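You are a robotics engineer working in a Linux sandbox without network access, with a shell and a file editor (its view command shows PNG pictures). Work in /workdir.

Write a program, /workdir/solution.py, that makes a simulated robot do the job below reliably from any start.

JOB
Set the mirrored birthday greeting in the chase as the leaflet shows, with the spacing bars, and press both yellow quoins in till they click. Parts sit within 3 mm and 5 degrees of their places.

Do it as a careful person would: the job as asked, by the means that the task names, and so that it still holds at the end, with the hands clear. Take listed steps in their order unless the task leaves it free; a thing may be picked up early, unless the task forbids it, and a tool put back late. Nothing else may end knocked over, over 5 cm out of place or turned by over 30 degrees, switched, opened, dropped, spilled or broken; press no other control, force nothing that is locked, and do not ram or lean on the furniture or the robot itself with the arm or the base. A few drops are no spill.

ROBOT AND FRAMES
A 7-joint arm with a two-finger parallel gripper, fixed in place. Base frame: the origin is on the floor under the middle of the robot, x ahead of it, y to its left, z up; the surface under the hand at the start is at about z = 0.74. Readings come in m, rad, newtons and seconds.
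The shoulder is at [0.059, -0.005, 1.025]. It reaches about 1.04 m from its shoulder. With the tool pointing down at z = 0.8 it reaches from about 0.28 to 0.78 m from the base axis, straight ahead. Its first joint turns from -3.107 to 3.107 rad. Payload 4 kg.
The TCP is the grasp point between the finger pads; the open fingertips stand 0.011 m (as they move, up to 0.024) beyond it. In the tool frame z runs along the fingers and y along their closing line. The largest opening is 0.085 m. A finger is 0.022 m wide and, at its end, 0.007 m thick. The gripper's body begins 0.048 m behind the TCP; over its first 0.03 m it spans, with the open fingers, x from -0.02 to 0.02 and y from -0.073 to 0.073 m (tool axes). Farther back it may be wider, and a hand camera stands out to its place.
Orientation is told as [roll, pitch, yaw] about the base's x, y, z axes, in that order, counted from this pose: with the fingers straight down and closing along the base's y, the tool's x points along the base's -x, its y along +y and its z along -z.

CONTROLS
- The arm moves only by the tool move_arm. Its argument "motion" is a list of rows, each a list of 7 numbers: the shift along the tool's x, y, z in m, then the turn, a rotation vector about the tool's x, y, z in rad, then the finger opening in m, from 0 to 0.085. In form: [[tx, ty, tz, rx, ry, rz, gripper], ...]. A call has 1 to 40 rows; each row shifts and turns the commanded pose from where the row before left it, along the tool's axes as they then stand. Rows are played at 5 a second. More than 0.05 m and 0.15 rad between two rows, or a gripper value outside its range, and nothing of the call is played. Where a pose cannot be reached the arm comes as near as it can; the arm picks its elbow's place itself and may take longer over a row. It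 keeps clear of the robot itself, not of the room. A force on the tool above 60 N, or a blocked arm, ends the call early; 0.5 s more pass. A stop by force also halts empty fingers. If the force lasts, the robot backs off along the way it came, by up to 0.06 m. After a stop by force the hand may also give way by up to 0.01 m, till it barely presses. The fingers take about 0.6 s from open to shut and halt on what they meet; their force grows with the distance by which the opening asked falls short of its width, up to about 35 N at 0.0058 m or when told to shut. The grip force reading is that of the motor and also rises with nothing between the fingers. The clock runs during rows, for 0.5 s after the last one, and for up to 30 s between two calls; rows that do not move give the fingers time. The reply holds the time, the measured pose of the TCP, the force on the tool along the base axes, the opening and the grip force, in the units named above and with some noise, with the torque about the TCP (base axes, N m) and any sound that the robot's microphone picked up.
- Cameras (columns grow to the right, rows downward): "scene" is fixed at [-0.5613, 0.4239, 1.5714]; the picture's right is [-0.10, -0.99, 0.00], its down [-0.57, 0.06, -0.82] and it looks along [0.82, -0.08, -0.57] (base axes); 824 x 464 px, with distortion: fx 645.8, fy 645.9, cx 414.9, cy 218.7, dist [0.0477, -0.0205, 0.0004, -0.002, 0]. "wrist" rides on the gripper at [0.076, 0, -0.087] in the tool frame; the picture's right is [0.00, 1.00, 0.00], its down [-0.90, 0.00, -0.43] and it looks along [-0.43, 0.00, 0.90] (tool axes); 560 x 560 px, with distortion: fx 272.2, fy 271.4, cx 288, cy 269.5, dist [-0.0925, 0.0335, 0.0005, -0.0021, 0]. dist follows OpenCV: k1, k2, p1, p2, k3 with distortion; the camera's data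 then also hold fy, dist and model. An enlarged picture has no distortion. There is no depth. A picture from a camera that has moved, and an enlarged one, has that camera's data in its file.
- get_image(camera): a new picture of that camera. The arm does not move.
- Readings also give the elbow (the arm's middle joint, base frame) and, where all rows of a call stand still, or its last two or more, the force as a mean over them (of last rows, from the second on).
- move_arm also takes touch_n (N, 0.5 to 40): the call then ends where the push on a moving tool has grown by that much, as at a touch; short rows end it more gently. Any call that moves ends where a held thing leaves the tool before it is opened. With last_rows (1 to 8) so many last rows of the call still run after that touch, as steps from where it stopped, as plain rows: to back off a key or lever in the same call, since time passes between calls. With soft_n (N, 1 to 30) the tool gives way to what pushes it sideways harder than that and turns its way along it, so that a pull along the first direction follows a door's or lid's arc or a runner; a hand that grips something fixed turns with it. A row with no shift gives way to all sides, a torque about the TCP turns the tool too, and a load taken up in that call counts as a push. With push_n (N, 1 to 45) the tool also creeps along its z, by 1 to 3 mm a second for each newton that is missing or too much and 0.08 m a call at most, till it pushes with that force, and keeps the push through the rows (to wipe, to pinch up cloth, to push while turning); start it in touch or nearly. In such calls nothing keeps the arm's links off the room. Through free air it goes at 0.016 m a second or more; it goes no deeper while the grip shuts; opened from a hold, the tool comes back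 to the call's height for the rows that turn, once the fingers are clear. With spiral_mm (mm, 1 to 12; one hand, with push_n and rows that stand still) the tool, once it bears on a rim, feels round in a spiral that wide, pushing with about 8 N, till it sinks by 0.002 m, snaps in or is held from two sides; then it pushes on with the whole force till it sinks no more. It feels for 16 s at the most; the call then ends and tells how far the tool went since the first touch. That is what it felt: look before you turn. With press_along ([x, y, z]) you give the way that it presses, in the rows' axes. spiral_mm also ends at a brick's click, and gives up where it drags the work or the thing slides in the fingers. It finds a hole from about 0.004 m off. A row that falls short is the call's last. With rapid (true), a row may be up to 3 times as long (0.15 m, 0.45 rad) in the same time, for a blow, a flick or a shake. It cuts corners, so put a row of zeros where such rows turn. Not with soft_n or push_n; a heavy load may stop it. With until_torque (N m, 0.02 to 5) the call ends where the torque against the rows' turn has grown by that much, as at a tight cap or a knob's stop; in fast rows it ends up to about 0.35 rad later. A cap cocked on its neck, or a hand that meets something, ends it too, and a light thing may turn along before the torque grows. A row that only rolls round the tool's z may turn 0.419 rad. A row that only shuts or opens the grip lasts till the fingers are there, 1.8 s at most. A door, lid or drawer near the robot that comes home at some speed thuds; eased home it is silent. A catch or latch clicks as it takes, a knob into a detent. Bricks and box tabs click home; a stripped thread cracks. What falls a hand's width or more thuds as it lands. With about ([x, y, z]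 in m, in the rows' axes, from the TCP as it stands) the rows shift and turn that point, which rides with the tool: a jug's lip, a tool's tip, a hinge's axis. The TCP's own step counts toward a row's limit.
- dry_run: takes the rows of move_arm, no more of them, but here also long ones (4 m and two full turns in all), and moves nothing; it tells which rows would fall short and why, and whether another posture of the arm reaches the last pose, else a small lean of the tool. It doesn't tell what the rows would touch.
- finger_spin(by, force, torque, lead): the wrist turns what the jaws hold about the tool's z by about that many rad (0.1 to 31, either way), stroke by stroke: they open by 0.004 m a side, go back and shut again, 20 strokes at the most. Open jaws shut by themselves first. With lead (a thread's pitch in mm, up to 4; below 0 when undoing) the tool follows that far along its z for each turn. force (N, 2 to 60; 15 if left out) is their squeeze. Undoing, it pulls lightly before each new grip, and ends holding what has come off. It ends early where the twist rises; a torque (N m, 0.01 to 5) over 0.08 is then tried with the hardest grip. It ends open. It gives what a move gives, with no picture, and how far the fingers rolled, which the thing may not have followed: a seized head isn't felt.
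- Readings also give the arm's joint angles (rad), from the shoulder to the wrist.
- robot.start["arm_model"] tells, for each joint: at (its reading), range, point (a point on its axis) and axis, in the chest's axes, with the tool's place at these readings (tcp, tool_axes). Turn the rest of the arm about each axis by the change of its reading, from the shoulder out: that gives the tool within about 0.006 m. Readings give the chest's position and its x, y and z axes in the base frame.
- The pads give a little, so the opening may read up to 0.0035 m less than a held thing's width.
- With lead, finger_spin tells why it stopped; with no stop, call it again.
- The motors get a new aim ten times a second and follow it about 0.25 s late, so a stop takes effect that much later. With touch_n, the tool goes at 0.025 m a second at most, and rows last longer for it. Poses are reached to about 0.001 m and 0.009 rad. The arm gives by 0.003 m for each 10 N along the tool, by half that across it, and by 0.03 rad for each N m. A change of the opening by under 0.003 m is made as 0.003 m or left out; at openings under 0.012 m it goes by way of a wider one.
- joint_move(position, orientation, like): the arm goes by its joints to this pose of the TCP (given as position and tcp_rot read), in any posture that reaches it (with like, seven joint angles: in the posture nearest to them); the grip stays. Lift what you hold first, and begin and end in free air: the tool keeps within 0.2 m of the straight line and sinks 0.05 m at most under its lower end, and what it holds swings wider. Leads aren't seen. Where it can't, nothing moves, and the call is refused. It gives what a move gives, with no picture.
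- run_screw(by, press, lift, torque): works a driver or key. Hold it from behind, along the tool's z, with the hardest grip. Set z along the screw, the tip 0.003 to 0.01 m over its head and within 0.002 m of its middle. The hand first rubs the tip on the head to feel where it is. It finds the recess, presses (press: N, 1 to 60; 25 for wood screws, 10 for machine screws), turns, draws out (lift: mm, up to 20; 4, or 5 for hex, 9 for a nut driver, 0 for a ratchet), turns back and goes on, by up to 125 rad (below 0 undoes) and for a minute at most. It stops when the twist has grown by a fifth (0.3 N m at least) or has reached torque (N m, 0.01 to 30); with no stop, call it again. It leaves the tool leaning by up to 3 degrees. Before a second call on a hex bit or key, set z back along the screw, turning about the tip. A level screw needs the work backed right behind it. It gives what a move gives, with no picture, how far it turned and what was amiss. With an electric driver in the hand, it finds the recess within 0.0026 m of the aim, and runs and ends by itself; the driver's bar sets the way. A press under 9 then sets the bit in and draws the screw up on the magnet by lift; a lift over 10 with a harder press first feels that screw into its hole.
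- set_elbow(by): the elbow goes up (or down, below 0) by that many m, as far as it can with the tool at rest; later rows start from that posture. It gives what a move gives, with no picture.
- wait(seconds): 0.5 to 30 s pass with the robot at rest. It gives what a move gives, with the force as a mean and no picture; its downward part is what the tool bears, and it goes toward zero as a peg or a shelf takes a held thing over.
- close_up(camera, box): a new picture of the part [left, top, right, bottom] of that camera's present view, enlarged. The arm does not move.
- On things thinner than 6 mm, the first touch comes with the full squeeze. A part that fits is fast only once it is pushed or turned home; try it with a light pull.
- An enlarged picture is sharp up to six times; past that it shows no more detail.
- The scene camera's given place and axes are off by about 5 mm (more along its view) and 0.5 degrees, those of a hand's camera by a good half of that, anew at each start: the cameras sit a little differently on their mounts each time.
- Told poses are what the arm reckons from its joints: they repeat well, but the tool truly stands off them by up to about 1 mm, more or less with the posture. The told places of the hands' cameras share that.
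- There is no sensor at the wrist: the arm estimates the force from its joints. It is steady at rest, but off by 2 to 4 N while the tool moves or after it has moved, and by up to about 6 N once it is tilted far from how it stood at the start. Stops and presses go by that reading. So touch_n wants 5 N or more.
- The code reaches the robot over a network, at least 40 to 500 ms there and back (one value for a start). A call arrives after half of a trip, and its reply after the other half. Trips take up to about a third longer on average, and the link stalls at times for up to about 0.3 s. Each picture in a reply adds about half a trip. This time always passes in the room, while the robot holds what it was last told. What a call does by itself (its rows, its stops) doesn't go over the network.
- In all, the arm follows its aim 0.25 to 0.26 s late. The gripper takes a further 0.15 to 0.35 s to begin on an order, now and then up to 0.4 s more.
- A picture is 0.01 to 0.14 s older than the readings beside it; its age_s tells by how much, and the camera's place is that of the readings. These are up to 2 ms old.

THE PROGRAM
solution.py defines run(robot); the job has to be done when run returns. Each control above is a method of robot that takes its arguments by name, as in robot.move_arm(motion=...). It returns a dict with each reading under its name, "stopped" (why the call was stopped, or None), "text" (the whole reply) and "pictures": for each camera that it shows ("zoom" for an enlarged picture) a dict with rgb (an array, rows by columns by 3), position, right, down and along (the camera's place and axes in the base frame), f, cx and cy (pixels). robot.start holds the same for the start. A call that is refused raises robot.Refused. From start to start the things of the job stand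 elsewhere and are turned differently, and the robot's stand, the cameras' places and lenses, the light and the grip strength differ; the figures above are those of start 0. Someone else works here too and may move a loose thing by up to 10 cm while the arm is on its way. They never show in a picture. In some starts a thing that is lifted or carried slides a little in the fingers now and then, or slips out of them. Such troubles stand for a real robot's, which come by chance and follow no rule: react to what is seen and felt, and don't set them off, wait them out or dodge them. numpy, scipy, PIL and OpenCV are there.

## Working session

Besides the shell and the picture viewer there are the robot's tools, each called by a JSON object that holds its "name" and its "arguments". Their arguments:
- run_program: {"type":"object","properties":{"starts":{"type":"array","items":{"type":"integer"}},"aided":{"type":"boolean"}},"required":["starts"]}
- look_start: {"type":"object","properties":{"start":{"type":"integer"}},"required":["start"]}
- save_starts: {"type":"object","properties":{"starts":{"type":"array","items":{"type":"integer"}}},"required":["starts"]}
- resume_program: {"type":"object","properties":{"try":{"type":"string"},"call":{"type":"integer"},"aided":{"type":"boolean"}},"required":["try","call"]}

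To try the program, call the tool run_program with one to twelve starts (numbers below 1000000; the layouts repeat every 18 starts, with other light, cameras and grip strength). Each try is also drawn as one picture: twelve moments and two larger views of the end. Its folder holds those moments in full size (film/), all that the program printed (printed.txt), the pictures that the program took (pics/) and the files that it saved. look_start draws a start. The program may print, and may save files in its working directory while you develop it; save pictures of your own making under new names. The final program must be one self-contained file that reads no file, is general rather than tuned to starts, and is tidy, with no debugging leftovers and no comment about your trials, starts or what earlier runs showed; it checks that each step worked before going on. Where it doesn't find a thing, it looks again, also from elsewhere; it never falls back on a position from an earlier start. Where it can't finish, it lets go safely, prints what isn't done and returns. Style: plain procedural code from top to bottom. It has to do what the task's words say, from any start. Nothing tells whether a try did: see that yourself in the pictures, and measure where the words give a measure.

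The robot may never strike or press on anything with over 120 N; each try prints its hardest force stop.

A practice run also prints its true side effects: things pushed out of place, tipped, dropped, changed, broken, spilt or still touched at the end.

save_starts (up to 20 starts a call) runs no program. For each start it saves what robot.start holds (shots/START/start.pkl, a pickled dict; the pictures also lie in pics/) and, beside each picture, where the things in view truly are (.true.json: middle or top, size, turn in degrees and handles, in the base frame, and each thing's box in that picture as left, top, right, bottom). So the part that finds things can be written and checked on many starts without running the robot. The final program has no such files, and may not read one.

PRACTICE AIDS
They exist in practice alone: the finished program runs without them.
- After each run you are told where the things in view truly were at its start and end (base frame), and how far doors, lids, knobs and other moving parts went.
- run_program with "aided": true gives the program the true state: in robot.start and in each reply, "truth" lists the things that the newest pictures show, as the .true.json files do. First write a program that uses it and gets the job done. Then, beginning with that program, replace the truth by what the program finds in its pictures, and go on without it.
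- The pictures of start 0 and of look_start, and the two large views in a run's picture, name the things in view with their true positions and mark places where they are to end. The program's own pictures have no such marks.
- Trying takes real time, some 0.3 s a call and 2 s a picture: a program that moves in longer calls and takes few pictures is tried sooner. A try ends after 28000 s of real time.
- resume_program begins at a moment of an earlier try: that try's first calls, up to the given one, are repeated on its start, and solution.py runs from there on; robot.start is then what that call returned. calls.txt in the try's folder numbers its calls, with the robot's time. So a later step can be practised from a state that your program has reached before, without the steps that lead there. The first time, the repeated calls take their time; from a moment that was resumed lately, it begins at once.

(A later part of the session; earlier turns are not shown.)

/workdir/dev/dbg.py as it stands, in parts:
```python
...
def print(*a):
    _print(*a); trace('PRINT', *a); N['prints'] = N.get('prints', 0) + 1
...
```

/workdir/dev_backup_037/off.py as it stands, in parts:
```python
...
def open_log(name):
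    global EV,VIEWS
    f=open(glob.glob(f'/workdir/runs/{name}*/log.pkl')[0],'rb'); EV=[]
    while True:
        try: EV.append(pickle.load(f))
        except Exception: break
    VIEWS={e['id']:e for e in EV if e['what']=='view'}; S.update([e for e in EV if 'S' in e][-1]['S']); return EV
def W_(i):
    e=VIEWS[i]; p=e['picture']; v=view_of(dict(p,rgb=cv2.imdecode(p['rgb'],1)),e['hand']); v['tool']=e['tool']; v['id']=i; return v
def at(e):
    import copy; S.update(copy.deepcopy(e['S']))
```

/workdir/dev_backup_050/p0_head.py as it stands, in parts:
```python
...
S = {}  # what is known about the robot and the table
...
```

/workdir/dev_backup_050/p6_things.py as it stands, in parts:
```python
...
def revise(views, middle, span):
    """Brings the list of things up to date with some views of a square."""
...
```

```bash
dmesg 2>/dev/null | tail -20; cd /workdir/dev; cat p3_search.py; cat t49.py; cat off.py
```

```text
# ---------------------------------------------------------------- searching pictures for things

CELL = 1.5 * MM
COLOURS = "red", "brown", "yellow", "wood", "grey"
CHASE_FITS, SURE, PLAUSIBLE = 0.75, 0.55, 0.2  # merits of a fit


def colour_map(view, colour, known):
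    """How much each pixel has a colour, and which pixels are neither fingers nor one of the known boxes."""
    blur = 0.6 * MM * view["f"] / (view["pose"][1][2] - S["table"])
    image = cv2.GaussianBlur(view["image"], (0, 0), blur)
    if colour == "grey":
        slopes = np.gradient(np.log(image + 10), axis=(0, 1))
        value = ramp(norm(np.hypot(*slopes)) * blur, 0.008, 0.07)
    else:
        value = ramp(likeness(image, colour), 0.05, 0.7)
    return value, view["mask"] * uncovered(view, known)


def level_grid(middle, count, cell, height):
    ticks = (np.arange(count) - (count - 1) / 2) * cell
    return np.stack([*np.meshgrid(middle[0] + ticks, middle[1] + ticks), np.full((count, count), height)], -1)


def plan_of(views, maps, grid):
    """The mean of the views' colour maps at the points of a grid, where more than one view holds them."""
    total, count = np.zeros((2, *grid.shape[:2]), np.float32)
    for view, (value, unknown) in zip(views, maps):
        pixels = project(view, grid)
        total += sample(value * unknown, pixels) * framed(view, pixels)
        count += framed(view, pixels)
    return total / np.maximum(count, 1) * (count >= min(2, len(views)))


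def peaks(answer, least, width):
    return list(zip(*np.nonzero((answer > least) & (answer == cv2.dilate(answer, np.ones((width, width)))))))


def template(kind, R):
    """Weights that answer to the top of a level shape in a plan of its colour (of edges, if it is grey)."""
    half, drawn = SHAPES[kind]["half"][:2], SHAPES[kind]["drawn"]
    reach = np.ceil(abs(R[:2, :2]) @ half / CELL).astype(int) + 4

    def mask(polygons, width=0):
        canvas = np.zeros(2 * reach[::-1] + 1, np.uint8)
        corners = [np.int32((polygon @ R[:2, :2].T / CELL + reach) * 16) for polygon in polygons]
        if width:
            cv2.polylines(canvas, corners, True, 1, width, shift=4)
        else:
            cv2.fillPoly(canvas, corners, 1, shift=4)
        return np.float32(canvas / canvas.sum())

    def grown(length):
        return [oblong(-1, 1, -1, 1) * (half + length)]

    if SHAPES[kind]["colour"] == "grey":
        return 1.2 * (mask(grown(0) + drawn, 1) - mask(grown(-4 * MM) + grown(5 * MM), 1))
    return mask(grown(-CELL)) - 0.8 * mask(grown(4.5 * MM), 2)


def level_poses(kind, views, maps, middle, span, levels):
    """Rough poses of a bar or the chase in a square, the likeliest first."""
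    half, least, found, kept = SHAPES[kind]["half"], 0.1 if SHAPES[kind]["colour"] == "grey" else 0.25, [], []
    grids = [level_grid(middle, int(span / CELL), CELL, level + 2 * half[2]) for level in levels]
    plans = [(grid, plan) for grid in grids for plan in [plan_of(views, maps, grid)] if plan.sum() > 100]
    for angle in np.arange(0, np.pi, 4.5 * MM / norm(half)) if plans else ():
        weights = template(kind, about_z(angle))
        for grid, plan in plans:
            answer = cv2.filter2D(plan, -1, weights, borderType=cv2.BORDER_CONSTANT)
            found += [(answer[at], angle, grid[at] - half[2] * UP) for at in peaks(answer, least, 15)]
    for _, angle, centre in sorted(found, key=lambda guess: -guess[0]):
        if len(kept) < 5 and not any(norm(centre - other) < 8 * MM and abs(angle - its) < 0.15 for its, other in kept):
            kept.append((angle, centre))
    return [(about_z(angle + spin), centre) for angle, centre in kept for spin in (0, np.pi)[:1 + (kind == "chase")]]


def patches_of(views, maps, middle, span, lowest):
    """The middles of patches of a colour that have the size of a block, the strongest first."""
    grid = level_grid(middle, int(span / CELL), CELL, lowest + 0.02)
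    plan = cv2.morphologyEx(plan_of(views, maps, grid), cv2.MORPH_CLOSE, np.ones((9, 9)))
    broad = cv2.morphologyEx(cv2.GaussianBlur(plan, (0, 0), 4), cv2.MORPH_OPEN, np.ones((37, 37)))
    answer = cv2.GaussianBlur(cv2.morphologyEx(plan - broad, cv2.MORPH_OPEN, np.ones((5, 5))), (0, 0), 4)
    return [grid[at] for at in sorted(peaks(answer, 0.4, 13), key=lambda at: -answer[at])]


@lru_cache(maxsize=None)
def ways_to_lie(kind, propped):
    """Turns in which a small part may lie, or be propped up; its unmarked spots so turned; their faces and areas."""
    shape, compass = SHAPES[kind], [about_z(step * np.pi / 12) for step in range(24)]
    leans = [LEVEL] + [turn(0.42 * about_z(step * np.pi / 3)[0]) for step in range(6)]
    tilts = [turn(axis * np.pi) for axis in (X / 2, Y / 2, X)]
    if propped:  # a spiral that covers all tilts evenly
        leans, tilts = [], [turn(np.arccos(z) * about_z(2.4 * n)[0]) for n, z in enumerate(np.linspace(0.95, -1, 90))]
    turns = np.float32([lean @ R for lean in leans for R in compass] + [R @ tilt for tilt in tilts for R in compass])
    on_same_face = (shape["normals"] @ shape["normals"].T > 0).sum(0)
    area = np.prod(shape["half"]) / (abs(shape["normals"]) @ shape["half"]) / on_same_face
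    plain = (shape["normals"][:, 2] < 1) | (sample(shape["stamp"], on_stamp(shape["spots"][None]))[0] < 0.4)
    return turns, turns @ np.float32(shape["spots"][plain].T), np.float32(shape["normals"][plain].T * area[plain])


def small_poses(kinds, views, maps, middle, lowest, highest, propped):
    """Rough kinds and poses of a small part near a point: those that explain most of its colour in the views."""
    cell, size, play = 2.5 * MM, 24, 9
    heights = np.arange(lowest + 7 * MM, highest + 0.02, 3.5 * MM)
    gains = dict.fromkeys(kinds, 0)
    for view, (value, unknown) in zip(views, maps):
        ray, gain = np.float32(unit(view["pose"][1] - middle)), (2 * value - 1) * unknown
        plans = np.array([sample(gain, project(view, level_grid(middle, size + play - 1, cell, z))) for z in heights])
        windows = np.lib.stride_tricks.sliding_window_view(plans, (size, size), (1, 2)).reshape(-1, size * size)
        for kind in gains:
            turns, spots, faces = ways_to_lie(kind, propped)
            flattened = spots[:, :2] - spots[:, 2:] * (ray[:2] / ray[2])[:, None]
            at = np.clip(flattened / cell + size / 2, 0, size - 1).astype(int)
            index = (np.arange(len(turns))[:, None] * size + at[:, 1]) * size + at[:, 0]
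            shown = np.bincount(index.ravel(), np.maximum(ray @ turns @ faces, 0).ravel(), len(turns) * size * size)
            gains[kind] = gains[kind] + np.float32(shown.reshape(len(turns), -1)) @ windows.T
    centres = np.array([level_grid(middle, play, cell, z) for z in heights]).reshape(-1, 3)
    found = []
    for kind, gain in gains.items():
        turns = ways_to_lie(kind, propped)[0]
        foot = centres[:, 2] - (abs(turns[:, 2]) @ SHAPES[kind]["half"])[:, None]
        gain = gain * (foot > lowest - 3 * MM) * (foot < highest + 3 * MM)
        groups = np.digitize(turns[:, 2, 2], [-0.5, 0.0, 0.5] if propped else [0.5, 0.95])
        for group in set(groups):
            i, j = np.unravel_index(np.argmax(gain * (groups == group)[:, None]), gain.shape)
            found.append((gain[i, j], kind, (turn(turn_vector(turns[i])), centres[j])))
    return [guess[1:] for guess in sorted(found, key=lambda guess: -guess[0])[:5]]


def is_upright(kind, R):
    return max(R[2] @ twin[:, 2] for twin in SHAPES[kind]["same"]) > 0.72


def in_view(kind, pose, views):
    """The share of a thing's corners that at least two of the views frame."""
    corners = corners_of(body(kind, pose))
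    return (sum(framed(view, project(view, corners)) for view in views) >= min(2, len(views))).mean()


def agreement(kind, pose, views, boxes):
    return match(kind, pose, views, boxes) * ramp(misfit(kind, pose, views, boxes), 0.55, 0.0)


def may_be_floor(kind, pose):
    """Whether what is read as the silver bar may be the bare strip of the chase's floor, which shines alike."""
    return kind == "silver bar" and all(abs(in_chase(pose)[1] - GAP) < [0.02, 0.016, 0.012])


def is_belied(kind, pose):
    """Whether the level that was felt in that strip rules out such a reading."""
    top = pose[1][2] + SHAPES[kind]["half"][2]
    return may_be_floor(kind, pose) and S["felt"] is not None and abs(top - S["felt"]) > 3 * MM


def appraised(kind, pose, views, radii, boxes, held_by=FREE):
    """A thing fitted to the views, with its merit from 0 to 1; lying the right way up is the likelier case."""
    boxes = near(boxes, pose[1], SHAPES[kind]["half"].max() + 0.03)
    if kind == "silver bar" and held_by is FREE:  # its top alone doesn't tell how it is rolled
        across = unit(np.cross(UP, pose[0][:, 0]))
        pose = np.c_[pose[0][:, 0], across, np.cross(pose[0][:, 0], across)], pose[1]
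        held_by = stiffness([0.02, 0.02, 0.02, 1e-3, 1, 1], pose[0])
    pose = fit(kind, pose, views, radii, held_by, boxes)
    merit = agreement(kind, pose, views, boxes)
    merit *= 1.0 if is_upright(kind, pose[0]) else 0.93 if pose[0][2, 2] > -0.7 else 0.85
    merit *= ramp(bottom(body(kind, pose)) - S["table"], -0.012, -0.005) * ramp(in_view(kind, pose, views), 0.2, 0.7)
    return {"kind": kind, "pose": pose, "merit": merit * (not is_belied(kind, pose))}


def is_sure(thing):
    """A bare or narrow face also fits a part of a larger block, so it has to fit better to convince."""
    plain = thing["kind"] == "I" or not is_upright(thing["kind"], thing["pose"][0])
    return thing["merit"] > SURE + 0.1 * plain


def best_of(things):
    return max(things, key=lambda thing: thing["merit"])


def reconsidered(thing, kinds, views, boxes):
    """The best reading of a box that was found: of all the kinds, and their turns, that would about fill it."""
    (R, centre), shape = thing["pose"], SHAPES[thing["kind"]]
    close, readings = near(boxes, centre, shape["half"].max() + 0.03), []
    for kind in sorted({thing["kind"], *kinds}):
        for Q in SHAPES[kind]["turns"]:
            change = abs(Q) @ SHAPES[kind]["half"] - shape["half"]
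            if SHAPES[kind]["colour"] == shape["colour"] and abs(change).max() < 2.8 * MM:
                readings.append((misfit(kind, (R @ Q, centre), views, close) + 10 * norm(change), kind, R @ Q))
    readings.sort(key=lambda reading: reading[0])
    return best_of([thing] + [appraised(kind, (Q, centre), views, NEAR, boxes) for _, kind, Q in readings[:4]])


def identified(guesses, kinds, views, boxes):
    """The best thing that comes of some rough kinds and poses."""
    things = []
    for kind, pose in guesses:
        things.append(appraised(kind, pose, views, WIDE, boxes))
        if is_sure(things[-1]):
            break
    thing = best_of(things)
    return reconsidered(thing, kinds, views, boxes) if thing["merit"] > 0.1 else thing


def bodies(things):
    return [body(thing["kind"], thing["pose"]) for thing in things]


def overlaps(kind, pose, boxes, depth=3 * MM):
    return bool(boxes) and gaps([body(kind, pose, False)], boxes).min() < -depth


def search(kinds, views, middle, span, levels, fixtures, known):
    """Things of these kinds in a square, apart from the known ones; fixtures and known things are boxes."""
    found, heights = [], (max(min(levels) - FLOOR, S["table"]), max(levels))
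    for colour in COLOURS:
        wanted, tried = sorted({kind for kind in kinds if SHAPES[kind]["colour"] == colour}), []
        for _ in range(2 if colour in ("wood", "yellow") else 1) if wanted else ():
            taken = known + bodies(filter(is_sure, found))
            maps = [colour_map(view, colour, taken) for view in views]
            if "bar" in wanted[0]:
                guesses = [(wanted[0], pose) for pose in level_poses(wanted[0], views, maps, middle, span, levels)]
                found += [identified(guesses, wanted, views, fixtures + taken)] if guesses else []
                continue
            points = [point for point in patches_of(views, maps, middle, span, heights[0])
                      if not near(S["tall"], point, 5 * MM) and all(norm(point - other) > 0.01 for other in tried)]
            tried += points
            for point in points:
                boxes = fixtures + known + bodies(filter(is_sure, found))
                found.append(identified(small_poses(wanted, views, maps, point, *heights, False), wanted, views, boxes))
                if found[-1]["merit"] < 0.45 and span < 0.35:
                    propped = identified(small_poses(wanted, views, maps, point, *heights, True), wanted, views, boxes)
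                    found += [propped] * int(propped["merit"] > 0.45)
    return found


def without_clashes(things, boxes):
    """The plausible things, the best first, but for those that would stand inside a better one or a box."""
    kept = []
    for thing in sorted(things, key=lambda thing: -thing["merit"]):
        if thing["merit"] > PLAUSIBLE and not overlaps(thing["kind"], thing["pose"], boxes + bodies(kept), 4 * MM):
            kept.append(thing)
    return kept


def near(boxes, point, distance):
    return [box for box in boxes if norm(np.maximum(abs((point - box[1]) @ box[0]) - box[2], 0)) < distance]


def find_mats(views, middle, span):
    cell = span / 400
    grid = level_grid(middle, 400, cell, S["table"] + MAT)
    plan = plan_of(views, [colour_map(view, "green", []) for view in views], grid)
    green = cv2.morphologyEx(np.uint8(plan > 0.55), cv2.MORPH_OPEN, np.ones((3, 3)))
    green = cv2.morphologyEx(green, cv2.MORPH_CLOSE, np.ones((int(0.045 / cell),) * 2))
    contours, mats = cv2.findContours(green, cv2.RETR_EXTERNAL, cv2.CHAIN_APPROX_SIMPLE)[0], []
    for contour in sorted(contours, key=cv2.contourArea, reverse=True):
        centre, size, angle = cv2.minAreaRect(contour)
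        if cv2.contourArea(contour) * cell ** 2 > 0.008 and max(size) * cell < 0.33:
            mats.append((about_z(np.radians(angle)), grid[0, 0] + [*np.multiply(centre, cell), -MAT / 2],
                         np.array([*np.multiply(size, cell / 2) + 4 * MM, MAT / 2])))
    return mats[:2]


def find_floor(views, middle, span):
    """Points at the table's height past its edge: those of broad areas that are neither bright grey nor green."""
    cell, maps = span / 400, []
    grid = level_grid(middle, 400, cell, S["table"])
    for view in views:
        bright = view["image"].mean(-1) > 0.5 * np.percentile(view["image"], 90)
        table = np.maximum(bright * likeness(view["image"], "grey"), likeness(view["image"], "green"))
        maps.append((1 - table, view["mask"]))
    floor = cv2.morphologyEx(np.uint8(plan_of(views, maps, grid) > 0.4), cv2.MORPH_CLOSE, np.ones((3, 3)))
    disc = cv2.getStructuringElement(cv2.MORPH_ELLIPSE, (2 * int(0.1 / cell) + 1,) * 2)
    return grid[cv2.morphologyEx(floor, cv2.MORPH_OPEN, disc) > 0]


def raised_points(views):
    """Features that two views share, where they stand well above the table."""
    sift, features, points = cv2.SIFT_create(contrastThreshold=0.015), [], []
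    for view in views:
        keys, codes = sift.detectAndCompute(np.uint8(view["image"].mean(-1)), view["mask"])
        rays = np.c_[(cv2.KeyPoint_convert(keys) - view["centre"]) / view["f"], np.ones(len(keys))]
        features.append((view["pose"][1], unit(rays @ view["pose"][0].T), codes))
    for (a, rays_a, codes_a), (b, rays_b, codes_b) in combinations(features, 2):
        for best, second in cv2.BFMatcher().knnMatch(codes_a, codes_b, k=2):
            u, v = rays_a[best.queryIdx], rays_b[best.trainIdx]
            lengths = np.linalg.lstsq(np.c_[u, -v], b - a, rcond=None)[0]
            p, q = a + lengths[0] * u, b + lengths[1] * v
            if best.distance < 0.8 * second.distance and norm(p - q) < 4 * MM and 0.04 < p[2] - S["table"] < 0.3:
                points.append(p)
    return np.array(points).reshape(-1, 3)


def find_leaflet(views):
    """A list of one box round the leaflet and its stand, from the plane of its print; empty if there is none."""
    points, dice = raised_points(views), np.random.default_rng(0)
    if len(points) < 12:
        return []
    trios = points[dice.integers(len(points), size=(400, 3))]
    normals = unit(np.cross(trios[:, 1] - trios[:, 0], trios[:, 2] - trios[:, 0]))
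    close = (abs(points @ normals.T - (trios[:, 0] * normals).sum(-1)) < 4 * MM) & (norm(normals[:, :2]) > 0.6)
    points = points[close[:, np.argmax(close.sum(0))]]
    points = points[norm(points - np.median(points, axis=0)) < 0.35]
    if len(points) < 12 or np.std(points[:, 2]) < 5 * MM:
        return []
    normal = np.linalg.svd(points - points.mean(0), full_matrices=False)[2][2]
    normal *= np.sign(normal[2])
    across = unit(np.cross(UP, normal))
    pose = np.c_[across, np.cross(normal, across), normal], points.mean(0)
    low, high = np.percentile((points - pose[1]) @ across, [1, 99])
    foot = (S["table"] - pose[1][2]) / pose[0][2, 1]
    spare = max(0.03, (0.47 - high + low) / 2)
    return [box_between(pose, [low - spare, foot, -0.15], [high + spare, foot + 0.33, 5 * MM])]
# replay chase revisions: RUN first_call last_call
exec(open('/workdir/dev/off.py').read())
def told(t):
    R,c=in_chase(t['pose']); return f"{t['kind'][:3]}:{t.get('merit',0):.2f}({c[0]*1e3:.0f},{c[1]*1e3:.0f},{c[2]*1e3:.0f})y{np.degrees(np.arctan2(R[1,0],R[0,0])):.0f}t{np.degrees(np.arccos(np.clip(R[2,2],-1,1))):.0f}"
open_log(sys.argv[1]); S.update([e for e in EV if e['what']=='step'][0]['S']); FL=find_floor([W_(i) for i in range(8)],0.4*X+0.1*Y,1.9); ims=[]
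for e in EV:
    if e['what']=='revise' and int(sys.argv[2])<=e['call']<=int(sys.argv[3]):
        at(e); S['floor']=FL
        if not is_over_chase(e['middle']): continue
        V=[W_(i) for i in e['ids']]; t0=time.process_time(); revise(V,e['middle'],e['span'])
        H=holders(); print(e['call'],e['ids'],f'{time.process_time()-t0:.1f}s',''.join(s['kind'][0] if h else '_' for s,h in zip(S['slots'],H)),[told(t) for t in loose_things() if is_over_chase(t['pose'][1])])
        ims.append(draw(V[0],S['things'],500/V[0]['image'].shape[0]))
sheet(ims[-6:],3)
import sys,time,json,glob,pickle,os
sys.path.insert(0,'/workdir/dev')
from data import load
for f in sorted(glob.glob('/workdir/dev/p[0-9]_*.py')): exec(compile(open(f).read(),f,'exec'))
np.set_printoptions(suppress=True,precision=2,linewidth=170)
def views_of(st):
    L=load(st); S['mount']=(LEVEL,np.zeros(3)); V={}
    for t,p,r,_ in L[1:]:
        pose=(Rotation.from_euler('xyz',r['tcp_rot']).as_matrix()@DOWN,np.array(r['position']))
        V.setdefault(t,[]).append(view_of(p,finger_boxes(pose,r['width'])))
    S['white']=table_tint(V['A'][0]); S['table']=0.74
    return V,L[0][3]
def open_run(name):
    global RUN
    RUN=pickle.load(open(glob.glob(f'/workdir/runs/{name}*/log.pkl')[0],'rb')); S.update(RUN['S']); return RUN
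def V_(i):
    p=RUN['views'][i]; v=view_of(dict(p,rgb=cv2.imdecode(p['rgb'],1)),p['hand']); v['tool']=p['tool']; return v
def tagged(*tags): return [V_(i) for i,p in enumerate(RUN['views']) if p['tag'] in tags]
def draw(view,things,scale=1.0,text=True,boxes=()):
    im=cv2.resize(np.uint8(view['image'][...,::-1]),None,fx=scale,fy=scale,interpolation=cv2.INTER_CUBIC if scale>=1 else cv2.INTER_AREA)
    for t in things:
        kind,pose,*q=(t['kind'],t['pose'],t.get('merit',0)) if isinstance(t,dict) else t
        P,_,s=outline(SHAPES[kind],pose,view,list(boxes))
        for u,k in zip((project(view,P)+.5)*scale-.5,s): cv2.circle(im,(int(u[0]*16),int(u[1]*16)),11,[(255,0,255),(255,255,0),(0,255,0),(0,128,255)][k],-1,cv2.LINE_AA,4)
        u=project(view,pose[1])*scale
        if text and len(P): cv2.putText(im,kind[:3]+(' %.2f'%q[0] if q else ''),(int(u[0])-20,int(u[1])-22),0,.45,(0,0,255),1,cv2.LINE_AA)
    return im
def sheet(ims,cols,name='/workdir/v/a.png'):
    ims=list(ims)
    while len(ims)%cols: ims.append(ims[0]*0)
    cv2.imwrite(name,np.vstack([np.hstack(ims[i:i+cols]) for i in range(0,len(ims),cols)]))
def truth_kind(t):
    n=t['name'].split()
    return '*' if n[0]=='star' else n[1].upper() if n[0]=='letter' else 'chase' if n[1]=='chase' else 'quoin' if n[1]=='quoin' else n[0]+' bar'
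def open_log(name):
    global EV,VIEWS
    f=open(glob.glob(f'/workdir/runs/{name}*/log.pkl')[0],'rb'); EV=[]
    while True:
        try: EV.append(pickle.load(f))
        except Exception: break
    VIEWS={e['id']:e for e in EV if e['what']=='view'}; S.update([e for e in EV if 'S' in e][-1]['S']); return EV
def W_(i):
    e=VIEWS[i]; p=e['picture']; v=view_of(dict(p,rgb=cv2.imdecode(p['rgb'],1)),e['hand']); v['tool']=e['tool']; v['id']=i; return v
def at(e):
    import copy; S.update(copy.deepcopy(e['S']))
```

```bash
cd /workdir/dev; cat > t60.py <<'EOF'
# peak memory of replayed revisions: RUN first last
exec(open('/workdir/dev/off.py').read())
import resource
def rss(): return resource.getrusage(resource.RUSAGE_SELF).ru_maxrss//1024
print('imports',rss())
open_log(sys.argv[1]); print('log',rss())
for e in [e for e in EV if e['what']=='revise' and int(sys.argv[2])<=e['call']<=int(sys.argv[3])]:
    at(e); S.setdefault('dropped',[]); V=[W_(i) for i in e['ids']]; t0=time.process_time(); revise(V,e['middle'],e['span'])
    print(e['call'],e['ids'],V[0]['image'].shape,f"{e['span']:.2f} {time.process_time()-t0:.1f}s",rss())
EOF
python3 t60.py 059_start31058 0 100; cat p7_grip.py p4_arm.py
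```

```text
imports 86
log 102
59 [21, 22, 23, 24] (560, 560, 3) 0.56 9.8s 201
67 [25, 26, 27, 28] (560, 560, 3) 0.56 9.7s 201
71 [29, 30] (560, 560, 3) 0.27 7.9s 702


# ---------------------------------------------------------------- taking a part and laying it aside

SWEEP = 0.036  # the stroke that tips a bar over an edge


def turns_left(kind, R):
    """How many quarter turns a part is from lying the right way up."""
    return round(1 - max(R[2] @ twin[:, 2] for twin in SHAPES[kind]["same"]))


def grips(kind, pose):
    """Ways to hold a part, the most natural first: a cost, the pose of the tool, and the load that it then has."""
    half, upward, found = SHAPES[kind]["half"], np.argmax(abs(pose[0][2])), []
    top = np.sign(pose[0][2, upward]) * LEVEL[upward]
    for across, sign, pitch in product(range(3), (1, -1), either_way(0.26, 0.52, 0.79, 1.05)):
        if across == upward or half[across] > 0.03:
            continue
        relief = SHAPES[kind]["relief"] * (across == 2)
        along, width, y = 3 - upward - across, 2 * half[across] + relief, sign * LEVEL[across]
        z = turn(pitch * y) @ -top
        axes = np.c_[np.cross(y, z), y, z]
        for offset, depth in product(either_way(0.004, 0.02, 0.038), np.array([10, 8, 6.5, 5, 3, 1.5, 0, -1.4]) * MM):
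            tip = (half[upward] - depth) * top + offset * LEVEL[along] + relief / 2 * UP
            bite = depth + 0.009 * abs(np.sin(pitch))
            if abs(offset) > half[along] - 3 * MM or bite < 4.9 * MM:
                continue
            grip = axes, tip - fingertip(width) * z
            load = inverse(grip)
            end_hidden = "bar" in kind and not 0.018 < load[1][0] + half[along] * np.cos(pitch) < 0.105
            cost = (0.5 * abs(pitch) + (3 if kind == "silver bar" else 0.3) * abs(offset) / half[along]
                    + 60 * max(0.01 - bite, 0) + 0.6 * end_hidden + 0.3 * (width > 0.04))
            found += [(cost + 2 * abs(roll) + (abs(roll) > 0.3), grip, tip, roll * LEVEL[along],
                       {"kind": kind, "pose": load, "width": width, "askew": abs(roll)})
                      for roll in either_way(0.15, 0.3, 0.4)]
    for cost, grip, tip, roll, held in sorted(found, key=lambda option: option[0]):
        yield cost, joined(pose, joined((turn(roll), tip - turn(roll) @ tip), grip)), held


def best_grip(thing, use):
    """The pose, opening and load of the best grip on a thing for which use(load) has a plan; None if there is none."""
    boxes, own = obstacles(thing["pose"][1], 0.25, thing), [body(thing["kind"], thing["pose"])]
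    least, best = np.inf, None
    for cost, pose, held in grips(thing["kind"], thing["pose"]):
        if cost > least:
            break
        strain = awkwardness(pose)
        if strain is None or wrist_turn(shifted(pose, 0.05 * UP), 3 * MM) is None:
            continue
        shut = clearance(pose, held["width"], boxes)
        if shut < MM:
            continue
        room, opening = max((min(shut, clearance(pose, held["width"] + spare, boxes + own)) + spare / 100,
                             held["width"] + spare) for spare in (0.018, 0.012, 0.006))
        cost += strain + 0.5 * ramp(room, 5 * MM, MM) + 0.3 * sum(
            norm(pose[1] - p) < 8 * MM and norm(turn_vector(R.T @ pose[0])) < 0.1 for R, p in S["missed"])
        plan = room > MM and cost < least and use(held)
        if plan and cost + plan[0] < least:
            least, best = cost + plan[0], (pose, opening, held)
    return best


def is_rolled(held, width):
    """Whether the width of a bar between the fingers shows that it lies on another face than it seemed to."""
    other = 2 * np.sort(SHAPES[held["kind"]]["half"])[:2].sum() - held["width"]
    return "bar" in held["kind"] and held["askew"] < 0.2 and abs(width - other) < abs(width - held["width"]) - MM / 2


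def pick(thing, pose, opening, held):
    """Takes a thing and lifts it.  False, with the hand empty, if it wasn't there or didn't lie as expected."""
    if reach_down(pose, opening):
        width = set_fingers(0)
        rolled = is_rolled(held, width)
        if not rolled and -4.5 * MM < width - held["width"] < 2 * MM + 0.014 * held["askew"]:
            S["things"] = [other for other in S["things"] if other is not thing]
            S["held"] = held
            rise()
            return bool(S["held"])
        set_fingers(opening)
        rise()
        if rolled:
            quarter = turn(np.pi / 2 * LEVEL[np.argmax(SHAPES[held["kind"]]["half"])])
            thing["pose"] = thing["pose"][0] @ quarter, thing["pose"][1]
            return False
    print(f"The grip on the {name_of(held['kind'])} missed.")
    S["missed"].append(pose)
    return False


def load_view():
    kind, pose = S["held"]["kind"], joined(S["tool"], S["held"]["pose"])
    return snap(corners_of((*pose, SHAPES[kind]["half"] + 0.025)))


def check_load(view):
    """Measures how the load sits in the fingers.  False if the picture doesn't show it clearly."""
    held, tool = S["held"], S["tool"]
    kind, pose = held["kind"], joined(tool, held["pose"])
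    boxes = near(fixtures() + bodies(S["things"]), pose[1], 0.12)
    held_by = stiffness([0.01, 0.001, 0.003, 0.005, 0.15, 0.02], tool[0])
    tip, fits = fingertip(held["width"]) * UP, []
    for pitch, shift in product(either_way(0.07, 0.2, 0.4), either_way(0.006, 0.012)):
        slid = joined((turn(pitch * Y), tip - turn(pitch * Y) @ tip + shift * X), held["pose"])
        fitted = fit(kind, joined(tool, slid), [view], WIDE if fits else WIDE[4:], held_by, boxes)
        doubt = 0.3 * ramp(roughness(kind, fitted, [view], boxes), 0.2, 0.5) + 0.04 * bool(pitch or shift)
        fits.append((agreement(kind, fitted, [view], boxes) - doubt, fitted))
        if fits[-1][0] > 0.7 and "bar" not in kind:
            break
    merit, pose = max(fits, key=lambda option: option[0])
    if merit > 0.3:
        held["pose"] = joined(inverse(tool), pose)
    return merit > 0.3


def check_load_turned():
    """The same with the hand turned, for when glare washes out the load's colour."""
    R, point = S["tool"]
    turned = [(tool_axes(heading_of(R) + spin), point + 0.02 * UP) for spin in (1.0, -1.0)]
    return any(S["held"] and is_passable(pose, 0.008) and travel(pose, rest=1) and check_load(load_view())
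               for pose in turned)


def places_to_rest():
    """Points on the mats, and points at their edges and on a wall of the chase, each with the way over that edge."""
    for R, centre, half in S["mats"]:
        for x, y in product(*[np.linspace(-1, 1, 7)] * 2):
            yield centre + R @ ((half - [0.03, 0.03, 0]) * [x, y, 1]), 0 * UP
        for way, along in product((X, Y, -X, -Y), either_way(0.03, 0.06)):
            yield centre + R @ ((half - 0.016) * way + along * np.cross(UP, way) + half * UP), R @ way
    R, centre = S["chase"]
    yield centre - (INSIDE[1] + 6 * MM) * R[:, 1] + WALL / 2 * UP, R[:, 1]


def free_spots(but):
    """Those places, each after its cost.  Free and handy ones come first; of the edges, the wall and untried ones."""
    others, spots = bodies(S["things"]) + S["tall"], []
    for point, way in places_to_rest():
        crowding = sum(0.15 * len(near(others, point, distance)) for distance in (0.03, 0.05, 0.08))
        stretch = 2 * abs(norm((point - SHOULDER)[:2]) - 0.56) + 0.5 * norm(point - S["tool"][1])
        tries = 0.5 * sum(norm(point - other) < 0.08 for other in S["tipped"]) - is_over_chase(point)
        edge = to_edge(point + 0.05 * way)
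        if edge > 0.05 * norm(way) and all(norm(point - other) > 0.04 for other in but):
            spots.append((crowding + stretch + tries + 0.6 * ramp(edge, 0.16, 0.06), point, way))
    return sorted(spots, key=lambda spot: spot[0])


def releases(held, turns):
    """Poses over a spot from which a load settles that many quarter turns from the right way up.

    A block that has swivelled in the fingers may be let go on an edge.
    """
    kind, half, grip = held["kind"], SHAPES[held["kind"]]["half"], inverse(held["pose"])
    table = [(LEVEL, -0.1 * UP, np.array([1, 1, 0.1]))]
    tips = either_way(0.12, 0.24) if held is S["held"] and "bar" not in kind else [0]
    for tip, up in product(tips, (*LEVEL, *-LEVEL)):
        flat = turn_between(up, UP) if up[2] >= 0 else turn(np.pi * X)
        R = flat @ turn(tip * grip[0][:, 1])
        lying = R, abs(R[2]) @ half * UP
        if (turns_left(kind, flat) == turns and abs(flat[2]) @ half < 0.02 and (R @ grip[0])[2, 2] < -0.4
                and clearance(joined(lying, grip), held["width"] + 0.008, table) > MM):
            yield lying


def has_room(held, part, spare, boxes):
    """Whether the hand can bring its load down to a pose among some boxes, and open there by the spare width."""
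    pose = joined(part, inverse(held["pose"]))
    return all(wrist_turn(shifted(pose, height * UP), 5 * MM) is not None for height in (0, 0.05)) and (
        not boxes or not overlaps(held["kind"], part, boxes, -8 * MM)
        and clearance(pose, held["width"] + spare, boxes) > 2 * MM)


def rest_for(held, turns, spots, thing=None):
    """A cost, a pose of the tool, a spot and its way, for leaving a load that many turns from the right way up.

    A block on its side is best laid facing across the arm, since the wrist can lean that way for the next turn.
    A bar on its side can't be turned up in the fingers: it is laid along an edge, to be tipped off.
    """
    kind, grip = held["kind"], inverse(held["pose"])
    tipping = bool("bar" in kind and not turns and abs(grip[0][2, 1]) > 0.7 and abs(held["pose"][1][0]) < 0.012)
    spots = [spot for spot in spots if spot[2].any() == tipping][:41 if tipping else 25]
    for lying, (cost, spot, way) in product(releases(held, turns + tipping), spots):
        boxes = [box for box in obstacles(spot, 0.25, thing) if box[1][2] + box[2][2] > spot[2] + MM]
        spins = ([turn_between(lying[0] @ grip[0][:, 1] * [1, 1, 0], side * way) for side in (1, -1)] if tipping
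                 else [about_z(step * np.pi / 6) for step in range(12)])
        parts = [joined((spin, spot), lying) for spin in spins]
        strains = [(strain + 0.7 * abs(part[0][:, 2] @ outward(spot)), step) for step, part in enumerate(parts)
                   for strain in [awkwardness(joined(part, grip))] if strain is not None]
        for strain, step in sorted(strains):
            if (tipping or is_on_mat(body(kind, parts[step]))) and all(
                    has_room(held, shifted(parts[step], share * SWEEP * way), 0.012 * (1 + tipping), boxes)
                    for share in ((0, 0.5, 1) if tipping else [0])):
                return 0.3 * (cost - spots[0][0]) + strain, joined(parts[step], grip), spot, way
    return None


def is_on_mat(box):
    """Whether a mat bears a box; the ends of a long one may stand out."""
    corners = corners_of((*box[:2], np.minimum(box[2], 0.045)))
    return any((abs((corners - centre) @ R)[:, :2] < half[:2] - 4 * MM).all() for R, centre, half in S["mats"])


def let_go(level):
    """Opens the fingers as far as there is room, so that the load settles on a level, and draws them up."""
    held, S["held"] = S["held"], None
    pose = joined(S["tool"], held["pose"])
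    boxes = obstacles(pose[1], 0.15)
    spares = [spare for spare in (0.012, 0.007) if clearance(S["tool"], held["width"] + spare, boxes) > 0.5 * MM]
    set_fingers(held["width"] + max(spares, default=0.003))
    S["things"].append({"kind": held["kind"], "pose": laid_flat(held["kind"], pose, level), "merit": SURE})
    rise()


def tip_off(spot, way):
    """Opens the fingers and sweeps the bar that they held over an edge, so that it rolls a quarter turn."""
    held, S["held"] = S["held"], None
    R, centre = joined(S["tool"], held["pose"])
    set_fingers(held["width"] + 0.024)
    first = shifted(S["tool"], (spot[2] + 7 * MM - bottom(finger_boxes(S["tool"], S["opening"])[0])) * UP)
    play([first] + line(first, shifted(first, SWEEP * way), 1.5 * MM), touch_n=12)
    S["tipped"].append(spot)
    rolled = turn(np.pi / 2 * np.cross(UP, way)) @ R, centre + SWEEP * way
    S["things"].append({"kind": held["kind"], "pose": laid_flat(held["kind"], rolled, S["table"]), "merit": SURE})
    rise()


def lay_aside():
    """Lays the load on a free spot of a mat, as nearly the right way up as the grip allows."""
    blocked = []
    while S["held"]:
        check_load(load_view())
        spots = free_spots(blocked)
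        plan = next(filter(None, (rest_for(S["held"], turns, spots) for turns in range(3))), None)
        if plan and len(blocked) < 4:
            blocked.append(plan[2])
            if not travel(shifted(plan[1], 0.03 * UP)):
                continue
            move(shifted(plan[1], -2.5 * MM * UP), 2 * MM, touch_n=6)
            if S["tool"][1][2] > plan[1][1][2] + 5 * MM:
                rise()
                continue
            if S["held"] and plan[3].any():
                tip_off(*plan[2:])
        else:
            move(shifted(S["tool"], (S["table"] - min(map(bottom, moving_boxes(S["tool"])))) * UP), 2 * MM, touch_n=6)
        if S["held"]:
            let_go(S["table"] + MAT)


def take(thing, use):
    """Picks a thing up for a use, or else so that it can be laid down better.  None if no grip is free."""
    for _ in range(2):  # the fingers may find that it lies otherwise than it looked
        pose, spots = thing["pose"], free_spots([])
        turns = turns_left(thing["kind"], pose[0])
        uses = [use] * bool(use and not turns) + [
            lambda held, left=left: rest_for(held, left, spots, thing) for left in range(max(turns - 1, 0), turns + 1)]
        grip = next(filter(None, (best_grip(thing, use) for use in uses)), None)
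        taken = grip and pick(thing, *grip)
        if thing["pose"] is pose:
            break
    return taken


# ---------------------------------------------------------------- moving the arm

SHOULDER = np.array([0.06, 0.0, 1.025])
UPPER_ARM, FOREARM, HAND = 0.4208, 0.3143, 0.3095
CLEAR = 0.05  # the hand and its load travel this far over the table


def call(control, **arguments):
    """Runs a control of the arm and takes in its readings.  False if it was refused or stopped."""
    try:
        reply = S["reply"] = getattr(S["robot"], control)(**arguments)
    except S["robot"].Refused as reason:
        print(f"The robot refused {control}: {reason}")
        S["aim"] = S["tool"]
        return False
    S["tool"] = S["aim"] = tool_pose(reply)
    heard = str(reply.get("heard"))  # a quoin snaps as it locks, and pops if it comes free again
    S["locked"] = max(S["locked"] + heard.count("snap") - heard.count("pop"), 0)
    if S["held"] and reply["width"] < S["held"]["width"] - 6 * MM:
        lose_load()
    return not reply["stopped"]


def lose_load():
    """Notes that the load has left the fingers, and where it is likely to lie now."""
    kind, (R, centre) = S["held"]["kind"], joined(S["tool"], S["held"]["pose"])
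    print(f"The {name_of(kind)} slipped out of the fingers.")
    S["things"].append({"kind": kind, "pose": (R, centre * [1, 1, 0] + (S["table"] + 0.017) * UP), "merit": SURE})
    S["held"] = None


def tool_pose(reply):
    return Rotation.from_euler("xyz", reply["tcp_rot"]).as_matrix() @ DOWN, np.array(reply["position"], float)


def tool_axes(heading, lean=(0, 0, 0)):
    return turn(lean) @ about_z(heading) @ DOWN


def heading_of(R):
    q = Rotation.from_matrix(R @ DOWN).as_quat()
    return wrap(2 * np.arctan2(q[2], q[3]))


def lean_of(R):
    return turn_vector(R @ DOWN @ about_z(-heading_of(R)))


def outward(point):
    return unit((point - SHOULDER) * [1, 1, 0])


def bearing(point):
    return np.arctan2(*outward(point)[1::-1])


def wrist_turn(pose, slack=0.0):
    """The angle of the last joint at a pose of the tool, with the elbow up; None if the pose is out of reach."""
    wrist = pose[1] - HAND * pose[0][:, 2] - SHOULDER
    distance, toward = norm(wrist), unit(wrist)
    if distance > 0.727 - slack or norm(wrist[:2]) < 0.22 + slack or distance < 0.3 + slack:
        return None
    along = (UPPER_ARM ** 2 - FOREARM ** 2 + distance ** 2) / (2 * distance)
    forearm = unit(wrist - along * toward - np.sqrt(UPPER_ARM ** 2 - along ** 2) * unit(UP - toward[2] * toward))
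    hinge = np.cross(forearm, pose[0][:, 2])
    if not -0.33 + 5 * slack < forearm @ pose[0][:, 2] < 0.96 - 2 * slack or hinge @ np.cross(UP, toward) < 0:
        return None
    return np.arctan2(hinge @ pose[0][:, 0], -hinge @ pose[0][:, 1])


def awkwardness(pose):
    """A cost that grows as the last joint nears its stop; None if the pose is out of reach."""
    angle = wrist_turn(pose, 0.008)
    return None if angle is None else 0.03 * abs(angle) + 0.4 * ramp(abs(angle), 2.6, 3.1)


def line(start, end, step=0.033, angle=0.14, laps=0):
    """Poses at most a row apart, after the start and up to the end; laps adds full turns about the vertical."""
    heading, leans = heading_of(start[0]), (lean_of(start[0]), lean_of(end[0]))
    swing = wrap(heading_of(end[0]) - heading) + 2 * np.pi * laps
    count = np.ceil(max(1, norm(end[1] - start[1]) / step, (abs(swing) + norm(leans[1] - leans[0])) / angle))
    return [(tool_axes(heading + t * swing, leans[0] + t * (leans[1] - leans[0])), start[1] + t * (end[1] - start[1]))
            for t in np.arange(1, count + 1) / count]


def play(poses, rest=0, **options):
    """Runs the tool through poses.  False if it was stopped, fell short or lost its load."""
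    poses, held = list(poses) + [poses[-1]] * rest, S["held"]
    for first in range(0, len(poses), 40):
        batch = poses[first:first + 40]
        rows = [[*map(float, (q - p) @ R), *map(float, turn_vector(R.T @ Q)), float(S["opening"])]
                for (R, p), (Q, q) in zip([S["aim"]] + batch, batch)]
        if not call("move_arm", motion=rows, **options) or S["held"] is not held or not is_at(batch[-1], 0.01, 0.05):
            return False
        (R, p), (Q, q) = batch[-1], S["tool"]  # rows start from the pose last asked for; the reading only tempers that
        trust = 0.3 + 0.7 * ramp(norm(q - p), 1.5 * MM, 3 * MM)
        S["aim"] = turn(trust * turn_vector(Q @ R.T)) @ R, p + trust * (q - p)
    return True


def is_at(pose, distance, angle):
    return norm(S["tool"][1] - pose[1]) < distance and norm(turn_vector(S["tool"][0].T @ pose[0])) < angle


def move(pose, step=0.033, **options):
    return play(line(S["tool"], pose, step), **options)


def set_fingers(opening):
    S["opening"] = np.clip(opening, 0, OPEN)
    play([S["aim"]], rest=2)
    return S["reply"]["width"]


def clearance(pose, opening, boxes):
    """The least room between the hand and some boxes; its body is given more than its fingers."""
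    return (gaps(hand_boxes(pose, opening), boxes).min(1) - 4 * MM * (np.arange(12) > 7)).min()


def moving_boxes(pose):
    held = S["held"]
    if held:
        return hand_boxes(pose, held["width"]) + [body(held["kind"], joined(pose, held["pose"]))]
    return hand_boxes(pose, S["opening"])


def lifted(pose):
    """The pose, raised till the hand and its load pass over everything that lies on the table."""
    lowest = min(centre[2] - abs(R[2]) @ half for R, centre, half in moving_boxes(pose))
    return shifted(pose, max(0.0, S["table"] + CLEAR - lowest) * UP)


def is_passable(pose, slack=0.0):
    return wrist_turn(pose, slack) is not None and (
        not S["tall"] or gaps(moving_boxes(pose), S["tall"]).min() > 4 * MM + slack)


def best_line(start, end, last_joint):
    """The line between two poses that keeps the last joint best within its range, and that joint's final angle."""
    options = []
    for laps in (0, -1, 1):
        poses = line(start, end, laps=laps)
        angles = [wrist_turn(pose) for pose in poses]
        track = np.unwrap([last_joint] + [angle for angle in angles if angle is not None])
        options.append((max(abs(track[-1]) - 3.05, 0) + 0.05 * abs(track[-1] - track[0]), poses, track[-1]))
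    return min(options, key=lambda option: option[0])[1:]


def detours(start, end):
    """Lists of poses to go by.  A load goes low and over a mat; else the hand draws in, away from the leaflet."""
    yield []
    upright = [(tool_axes(heading_of(R)), p) for R, p in (start, end)]
    for mat in sorted(S["mats"], key=lambda mat: norm(mat[1] - start[1]) + norm(mat[1] - end[1])) if S["held"] else ():
        for share, (first, last) in product((0.0, 0.3, 0.6, 1.0), product(*zip((start, end), upright))):
            yield [shifted(pose, share * (mat[1] - pose[1]) * [1, 1, 0]) for pose in (first, last)]
    for pull in (0.06, 0.14):
        yield [(R, p - pull * outward(p) * ramp(norm((p - SHOULDER)[:2]), 0.25, 0.5)) for R, p in (start, end)]
    yield [(R, SHOULDER + 0.45 * outward(p) + 0.05 * UP) for R, p in upright]


def route(goal):
    """Poses that lead up from the tool, across to the goal past the leaflet, and down to it; None if there are none."""
    start, end = lifted(S["tool"]), lifted(goal)
    for corners in detours(start, end):
        across, last_joint = [start], S["reply"]["joint angles"][6]
        for corner in corners + [end]:
            poses, last_joint = best_line(across[-1], corner, last_joint)
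            across += [lifted(pose) for pose in poses]
        if all(is_passable(pose) for pose in across[1:-1]):
            return line(S["tool"], start, 0.015) + across + line(end, goal, 0.02)
    return None


def travel(goal, rest=0):
    poses, held = route(goal), S["held"]
    if poses is None or not play(poses, rest):
        return False
    _, shoulder, swivel, *_ = S["reply"]["joint angles"]
    if abs(np.sin(swivel) * np.sin(shoulder)) > 0.25:
        call("set_elbow", by=0.3)
    return S["held"] is held


def rise():
    """Draws the hand up till it is clear of the things on the table; empty fingers go along their pads."""
    way = UP if S["held"] else way_up(S["tool"])
    return move(shifted(S["tool"], (lifted(S["tool"])[1] - S["tool"][1])[2] * way), 0.008)


def way_up(pose):
    """The steepest direction along the pads, of a length that gains one unit of height."""
    way = UP - pose[0][2, 1] * pose[0][:, 1]
    return way / way[2]


def reach_down(pose, opening):
    """Brings the empty fingers to a pose from above.  False, with the hand drawn back, if they meet something."""
    S["opening"] = opening
    above = shifted(pose, (S["table"] + 0.036 - min(map(bottom, finger_boxes(pose, opening)))) * way_up(pose))
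    if above[1][2] < pose[1][2] + 0.012:
        above = shifted(pose, 0.012 * way_up(pose))
    if not travel(above):
        return False
    if abs(S["reply"]["width"] - opening) > MM:
        set_fingers(opening)
    if move(pose, 3 * MM, touch_n=7):
        return True
    rise()
    return False
```

```bash
cd /workdir/dev; grep -v '^       ' ../runs/059_start31087/trace.txt | cut -c1-330 | head -70
```

```text
  feel_level 6.165288402953939
  gauge (np.True_, np.float64(0.7401652884029539), array([-2.41, -1.64,  5.95]), array([ 0.48, -0.18,  0.75]), [(array([ 0.8 , -0.23,  0.85]), array([-0.87,  0.03,  0.48]), np.float64(0.235))])
    revise [21, 22, 23, 24] 0.56 7.4s 0 > 8 H:0.75 at(349.6,-309.7,12.3) y139.9 t91 | bro:0.71 at(530.6,-462.2,15.0) y90.9 t2 | R:0.68 at(382.3,-553.4,19.3) y-6.1 t1 | red:0.68 at(443.2,-398.2,15.6) y10.8 t1 | quo:0.66 at(303.8,-541.0,14.9) y-24.9 t93 | *:0.63 at(272.5,-599.7,10.4) y-48.5 t1 | P:0.55 at(283.2,-481.1,10.2) y37.5 
    revise [25, 26, 27, 28] 0.56 11.2s 8 > 19 A:0.74 at(349.3,21.4,19.2) y-91.6 t0 | Y:0.72 at(406.8,30.9,18.8) y70.7 t1 | Y:0.71 at(529.2,124.1,19.3) y8.7 t1 | A:0.71 at(434.3,134.0,19.1) y-150.6 t1 | T:0.69 at(350.4,188.7,19.0) y28.6 t0 | P:0.65 at(459.1,242.8,16.1) y-38.8 t19 | *:0.61 at(488.0,4.7,19.0) y-41.8 t1 | I:0.61 at(
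    chase [-0.24  0.03] -0.00
    revise [29, 30] 0.27 4.8s 19 > 20 sil:0.50 in(-7.6,51.9,22.9) y0.2 t0
  inspect_chase True
STEP 0 call 74 slot 0 * None None cpu 34
    revise [31, 32] 0.30 10.9s 20 > 20 D:0.63 at(349.9,-310.1,12.9) y-56.6 t90 | sil:0.40 in(98.0,36.9,17.5) y-89.4 t1
    revise [33, 34, 35, 36] 0.50 4.2s 20 > 20 red:0.81 at(443.0,-398.6,15.3) y10.4 t1 | *:0.78 at(488.0,4.8,19.6) y-41.9 t1 | H:0.66 at(349.6,-310.1,12.1) y-16.1 t89 | bro:0.61 at(530.2,-462.6,14.7) y90.9 t0 | sil:0.29 in(96.9,40.7,21.8) y-92.0 t5
  examine None
    chase [ 0.01 -0.02] -0.03
    revise [37, 38] 0.27 4.5s 20 > 21 sil:0.34 in(97.2,38.3,16.6) y-92.7 t5 | sil:0.55 in(-7.9,52.2,22.3) y0.3 t1
  inspect_chase True
STEP 1 call 91 slot 0 * None None cpu 54
    revise [39, 40] 0.30 5.1s 21 > 21 D:0.67 at(349.7,-310.2,13.1) y-54.7 t91 | sil:0.36 in(97.6,38.3,20.6) y-91.2 t4
    revise [39, 40, 41, 42] 0.30 6.7s 21 > 21 D:0.72 at(349.7,-310.1,13.0) y-39.6 t90 | sil:0.30 in(97.7,38.2,20.8) y-90.9 t4
    revise [39, 40, 41, 42, 43, 44] 0.30 16.7s 21 > 21 D:0.67 at(349.7,-310.1,12.8) y-17.2 t90 | sil:0.24 in(97.8,38.1,20.3) y-90.5 t4
  examine None
    chase [-0.06 -0.02] 0.00
    revise [45, 46] 0.27 5.0s 21 > 21 sil:0.34 in(97.8,36.1,15.6) y-90.5 t2 | sil:0.56 in(-7.4,52.1,22.3) y1.1 t2
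  inspect_chase True
STEP 2 call 108 slot 0 * None None cpu 88
    revise [47, 48] 0.30 3.8s 21 > 21 P:0.66 at(350.0,-310.7,14.9) y-84.0 t87 | sil:0.38 in(98.0,35.2,18.9) y-90.8 t2
    revise [47, 48, 49, 50] 0.30 6.6s 21 > 21 D:0.68 at(349.7,-310.2,13.0) y4.8 t90 | sil:0.31 in(98.4,33.8,20.8) y-89.2 t2
    revise [47, 48, 49, 50, 51, 52] 0.30 8.9s 21 > 21 D:0.65 at(349.6,-310.1,12.7) y8.0 t90 | sil:0.26 in(98.7,33.5,20.1) y-89.0 t2
  examine None
    chase [ 0.05 -0.07] -0.00
    revise [53, 54] 0.27 5.6s 21 > 20 sil:0.51 in(-7.9,52.1,22.4) y0.2 t0
  inspect_chase True
STEP 3 call 125 slot 0 * None None cpu 113
    revise [55, 56] 0.30 9.1s 20 > 20 D:0.64 at(349.8,-310.2,12.7) y-82.7 t90 | sil:0.56 in(5.8,57.3,19.1) y0.0 t0
  examine sil:0.56 in(5.8,57.3,19.1) y0.0 t0
  pinch_out False
  pick sil:0.56 in(5.8,57.3,19.1) y0.0 t0 lean 0 w 14 open 32 askew 0 tip [ 0.  0. -3.]
PRINT The grip on the silver bar missed.
  picked False
  take False
  lay_aside None
    chase [-0.01  0.19] 0.03
    revise [57, 58] 0.27 5.4s 20 > 20 sil:0.56 in(2.4,54.0,19.9) y-1.9 t3
  inspect_chase True
STEP 4 call 138 slot 0 * None None cpu 128
    revise [59, 60] 0.30 7.9s 20 > 20 D:0.63 at(350.0,-310.1,13.3) y30.7 t90 | sil:0.50 in(2.8,55.4,22.8) y-1.5 t3
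    revise [59, 60, 61, 62] 0.30 7.9s 20 > 20 H:0.63 at(349.9,-310.2,13.2) y-57.3 t89 | sil:0.32 in(3.4,56.8,22.0) y-0.9 t2
    revise [59, 60, 61, 62, 63, 64] 0.30 12.0s 20 > 21 D:0.62 at(349.9,-310.2,12.8) y-44.4 t90 | sil:0.32 in(3.2,58.4,22.9) y1.0 t2 | sil:0.40 in(-99.4,9.0,28.1) y-90.9 t1
  examine None
    chase [-0.31 -0.11] 0.03
    revise [65, 66] 0.27 3.3s 21 > 21 sil:0.30 in(6.2,60.8,16.8) y3.9 t0
  inspect_chase True
STEP 5 call 155 slot 0 * None None cpu 160
    revise [67, 68] 0.30 4.4s 21 > 21 sil:0.24 in(-97.0,9.1,22.0) y-90.2 t0
    revise [67, 68, 69, 70] 0.30 7.3s 21 > 21 sil:0.21 in(-96.9,13.3,21.7) y-89.9 t0
    revise [67, 68, 69, 70, 71, 72] 0.30 10.8s 21 > 20 
    revise [73, 74, 75, 76] 0.50 2.9s 20 > 19 red:0.78 at(442.9,-398.5,15.3) y10.0 t3 | *:0.75 at(488.0,4.7,19.5) y-42.0 t1 | Y:0.75 at(406.9,31.3,19.0) y70.6 t1 | D:0.65 at(349.5,-309.9,11.9) y105.2 t89
  examine None
    chase [0.31 0.01] -0.05
    revise [77, 78] 0.27 4.1s 19 > 20 sil:0.54 in(-7.8,52.2,22.2) y0.4 t1
  inspect_chase True
STEP 6 call 180 slot 0 * None None cpu 190
    revise [79, 80] 0.30 8.8s 20 > 19 D:0.64 at(350.1,-310.2,12.8) y-25.8 t90
    revise [81, 82, 83, 84] 0.50 3.6s 19 > 19 red:0.83 at(443.1,-398.5,15.5) y10.4 t1 | *:0.78 at(488.2,4.8,19.4) y-42.0 t1 | H:0.67 at(349.7,-310.1,12.2) y-52.0 t89 | bro:0.63 at(530.1,-462.6,14.6) y90.9 t1
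  examine None
    chase [-0.    0.01] 0.02
    revise [85, 86] 0.27 5.3s 19 > 19 
  inspect_chase True
STEP 7 call 196 slot 0 * None None cpu 208
    revise [87, 88] 0.14 1.9s 19 > 19 *:0.88 at(488.2,4.3,20.0) y-41.8 t0
  examine *:0.88 at(488.2,4.3,20.0) y-41.8 t0
  find *:0.88 at(488.2,4.3,20.0) y-41.8 t0
```

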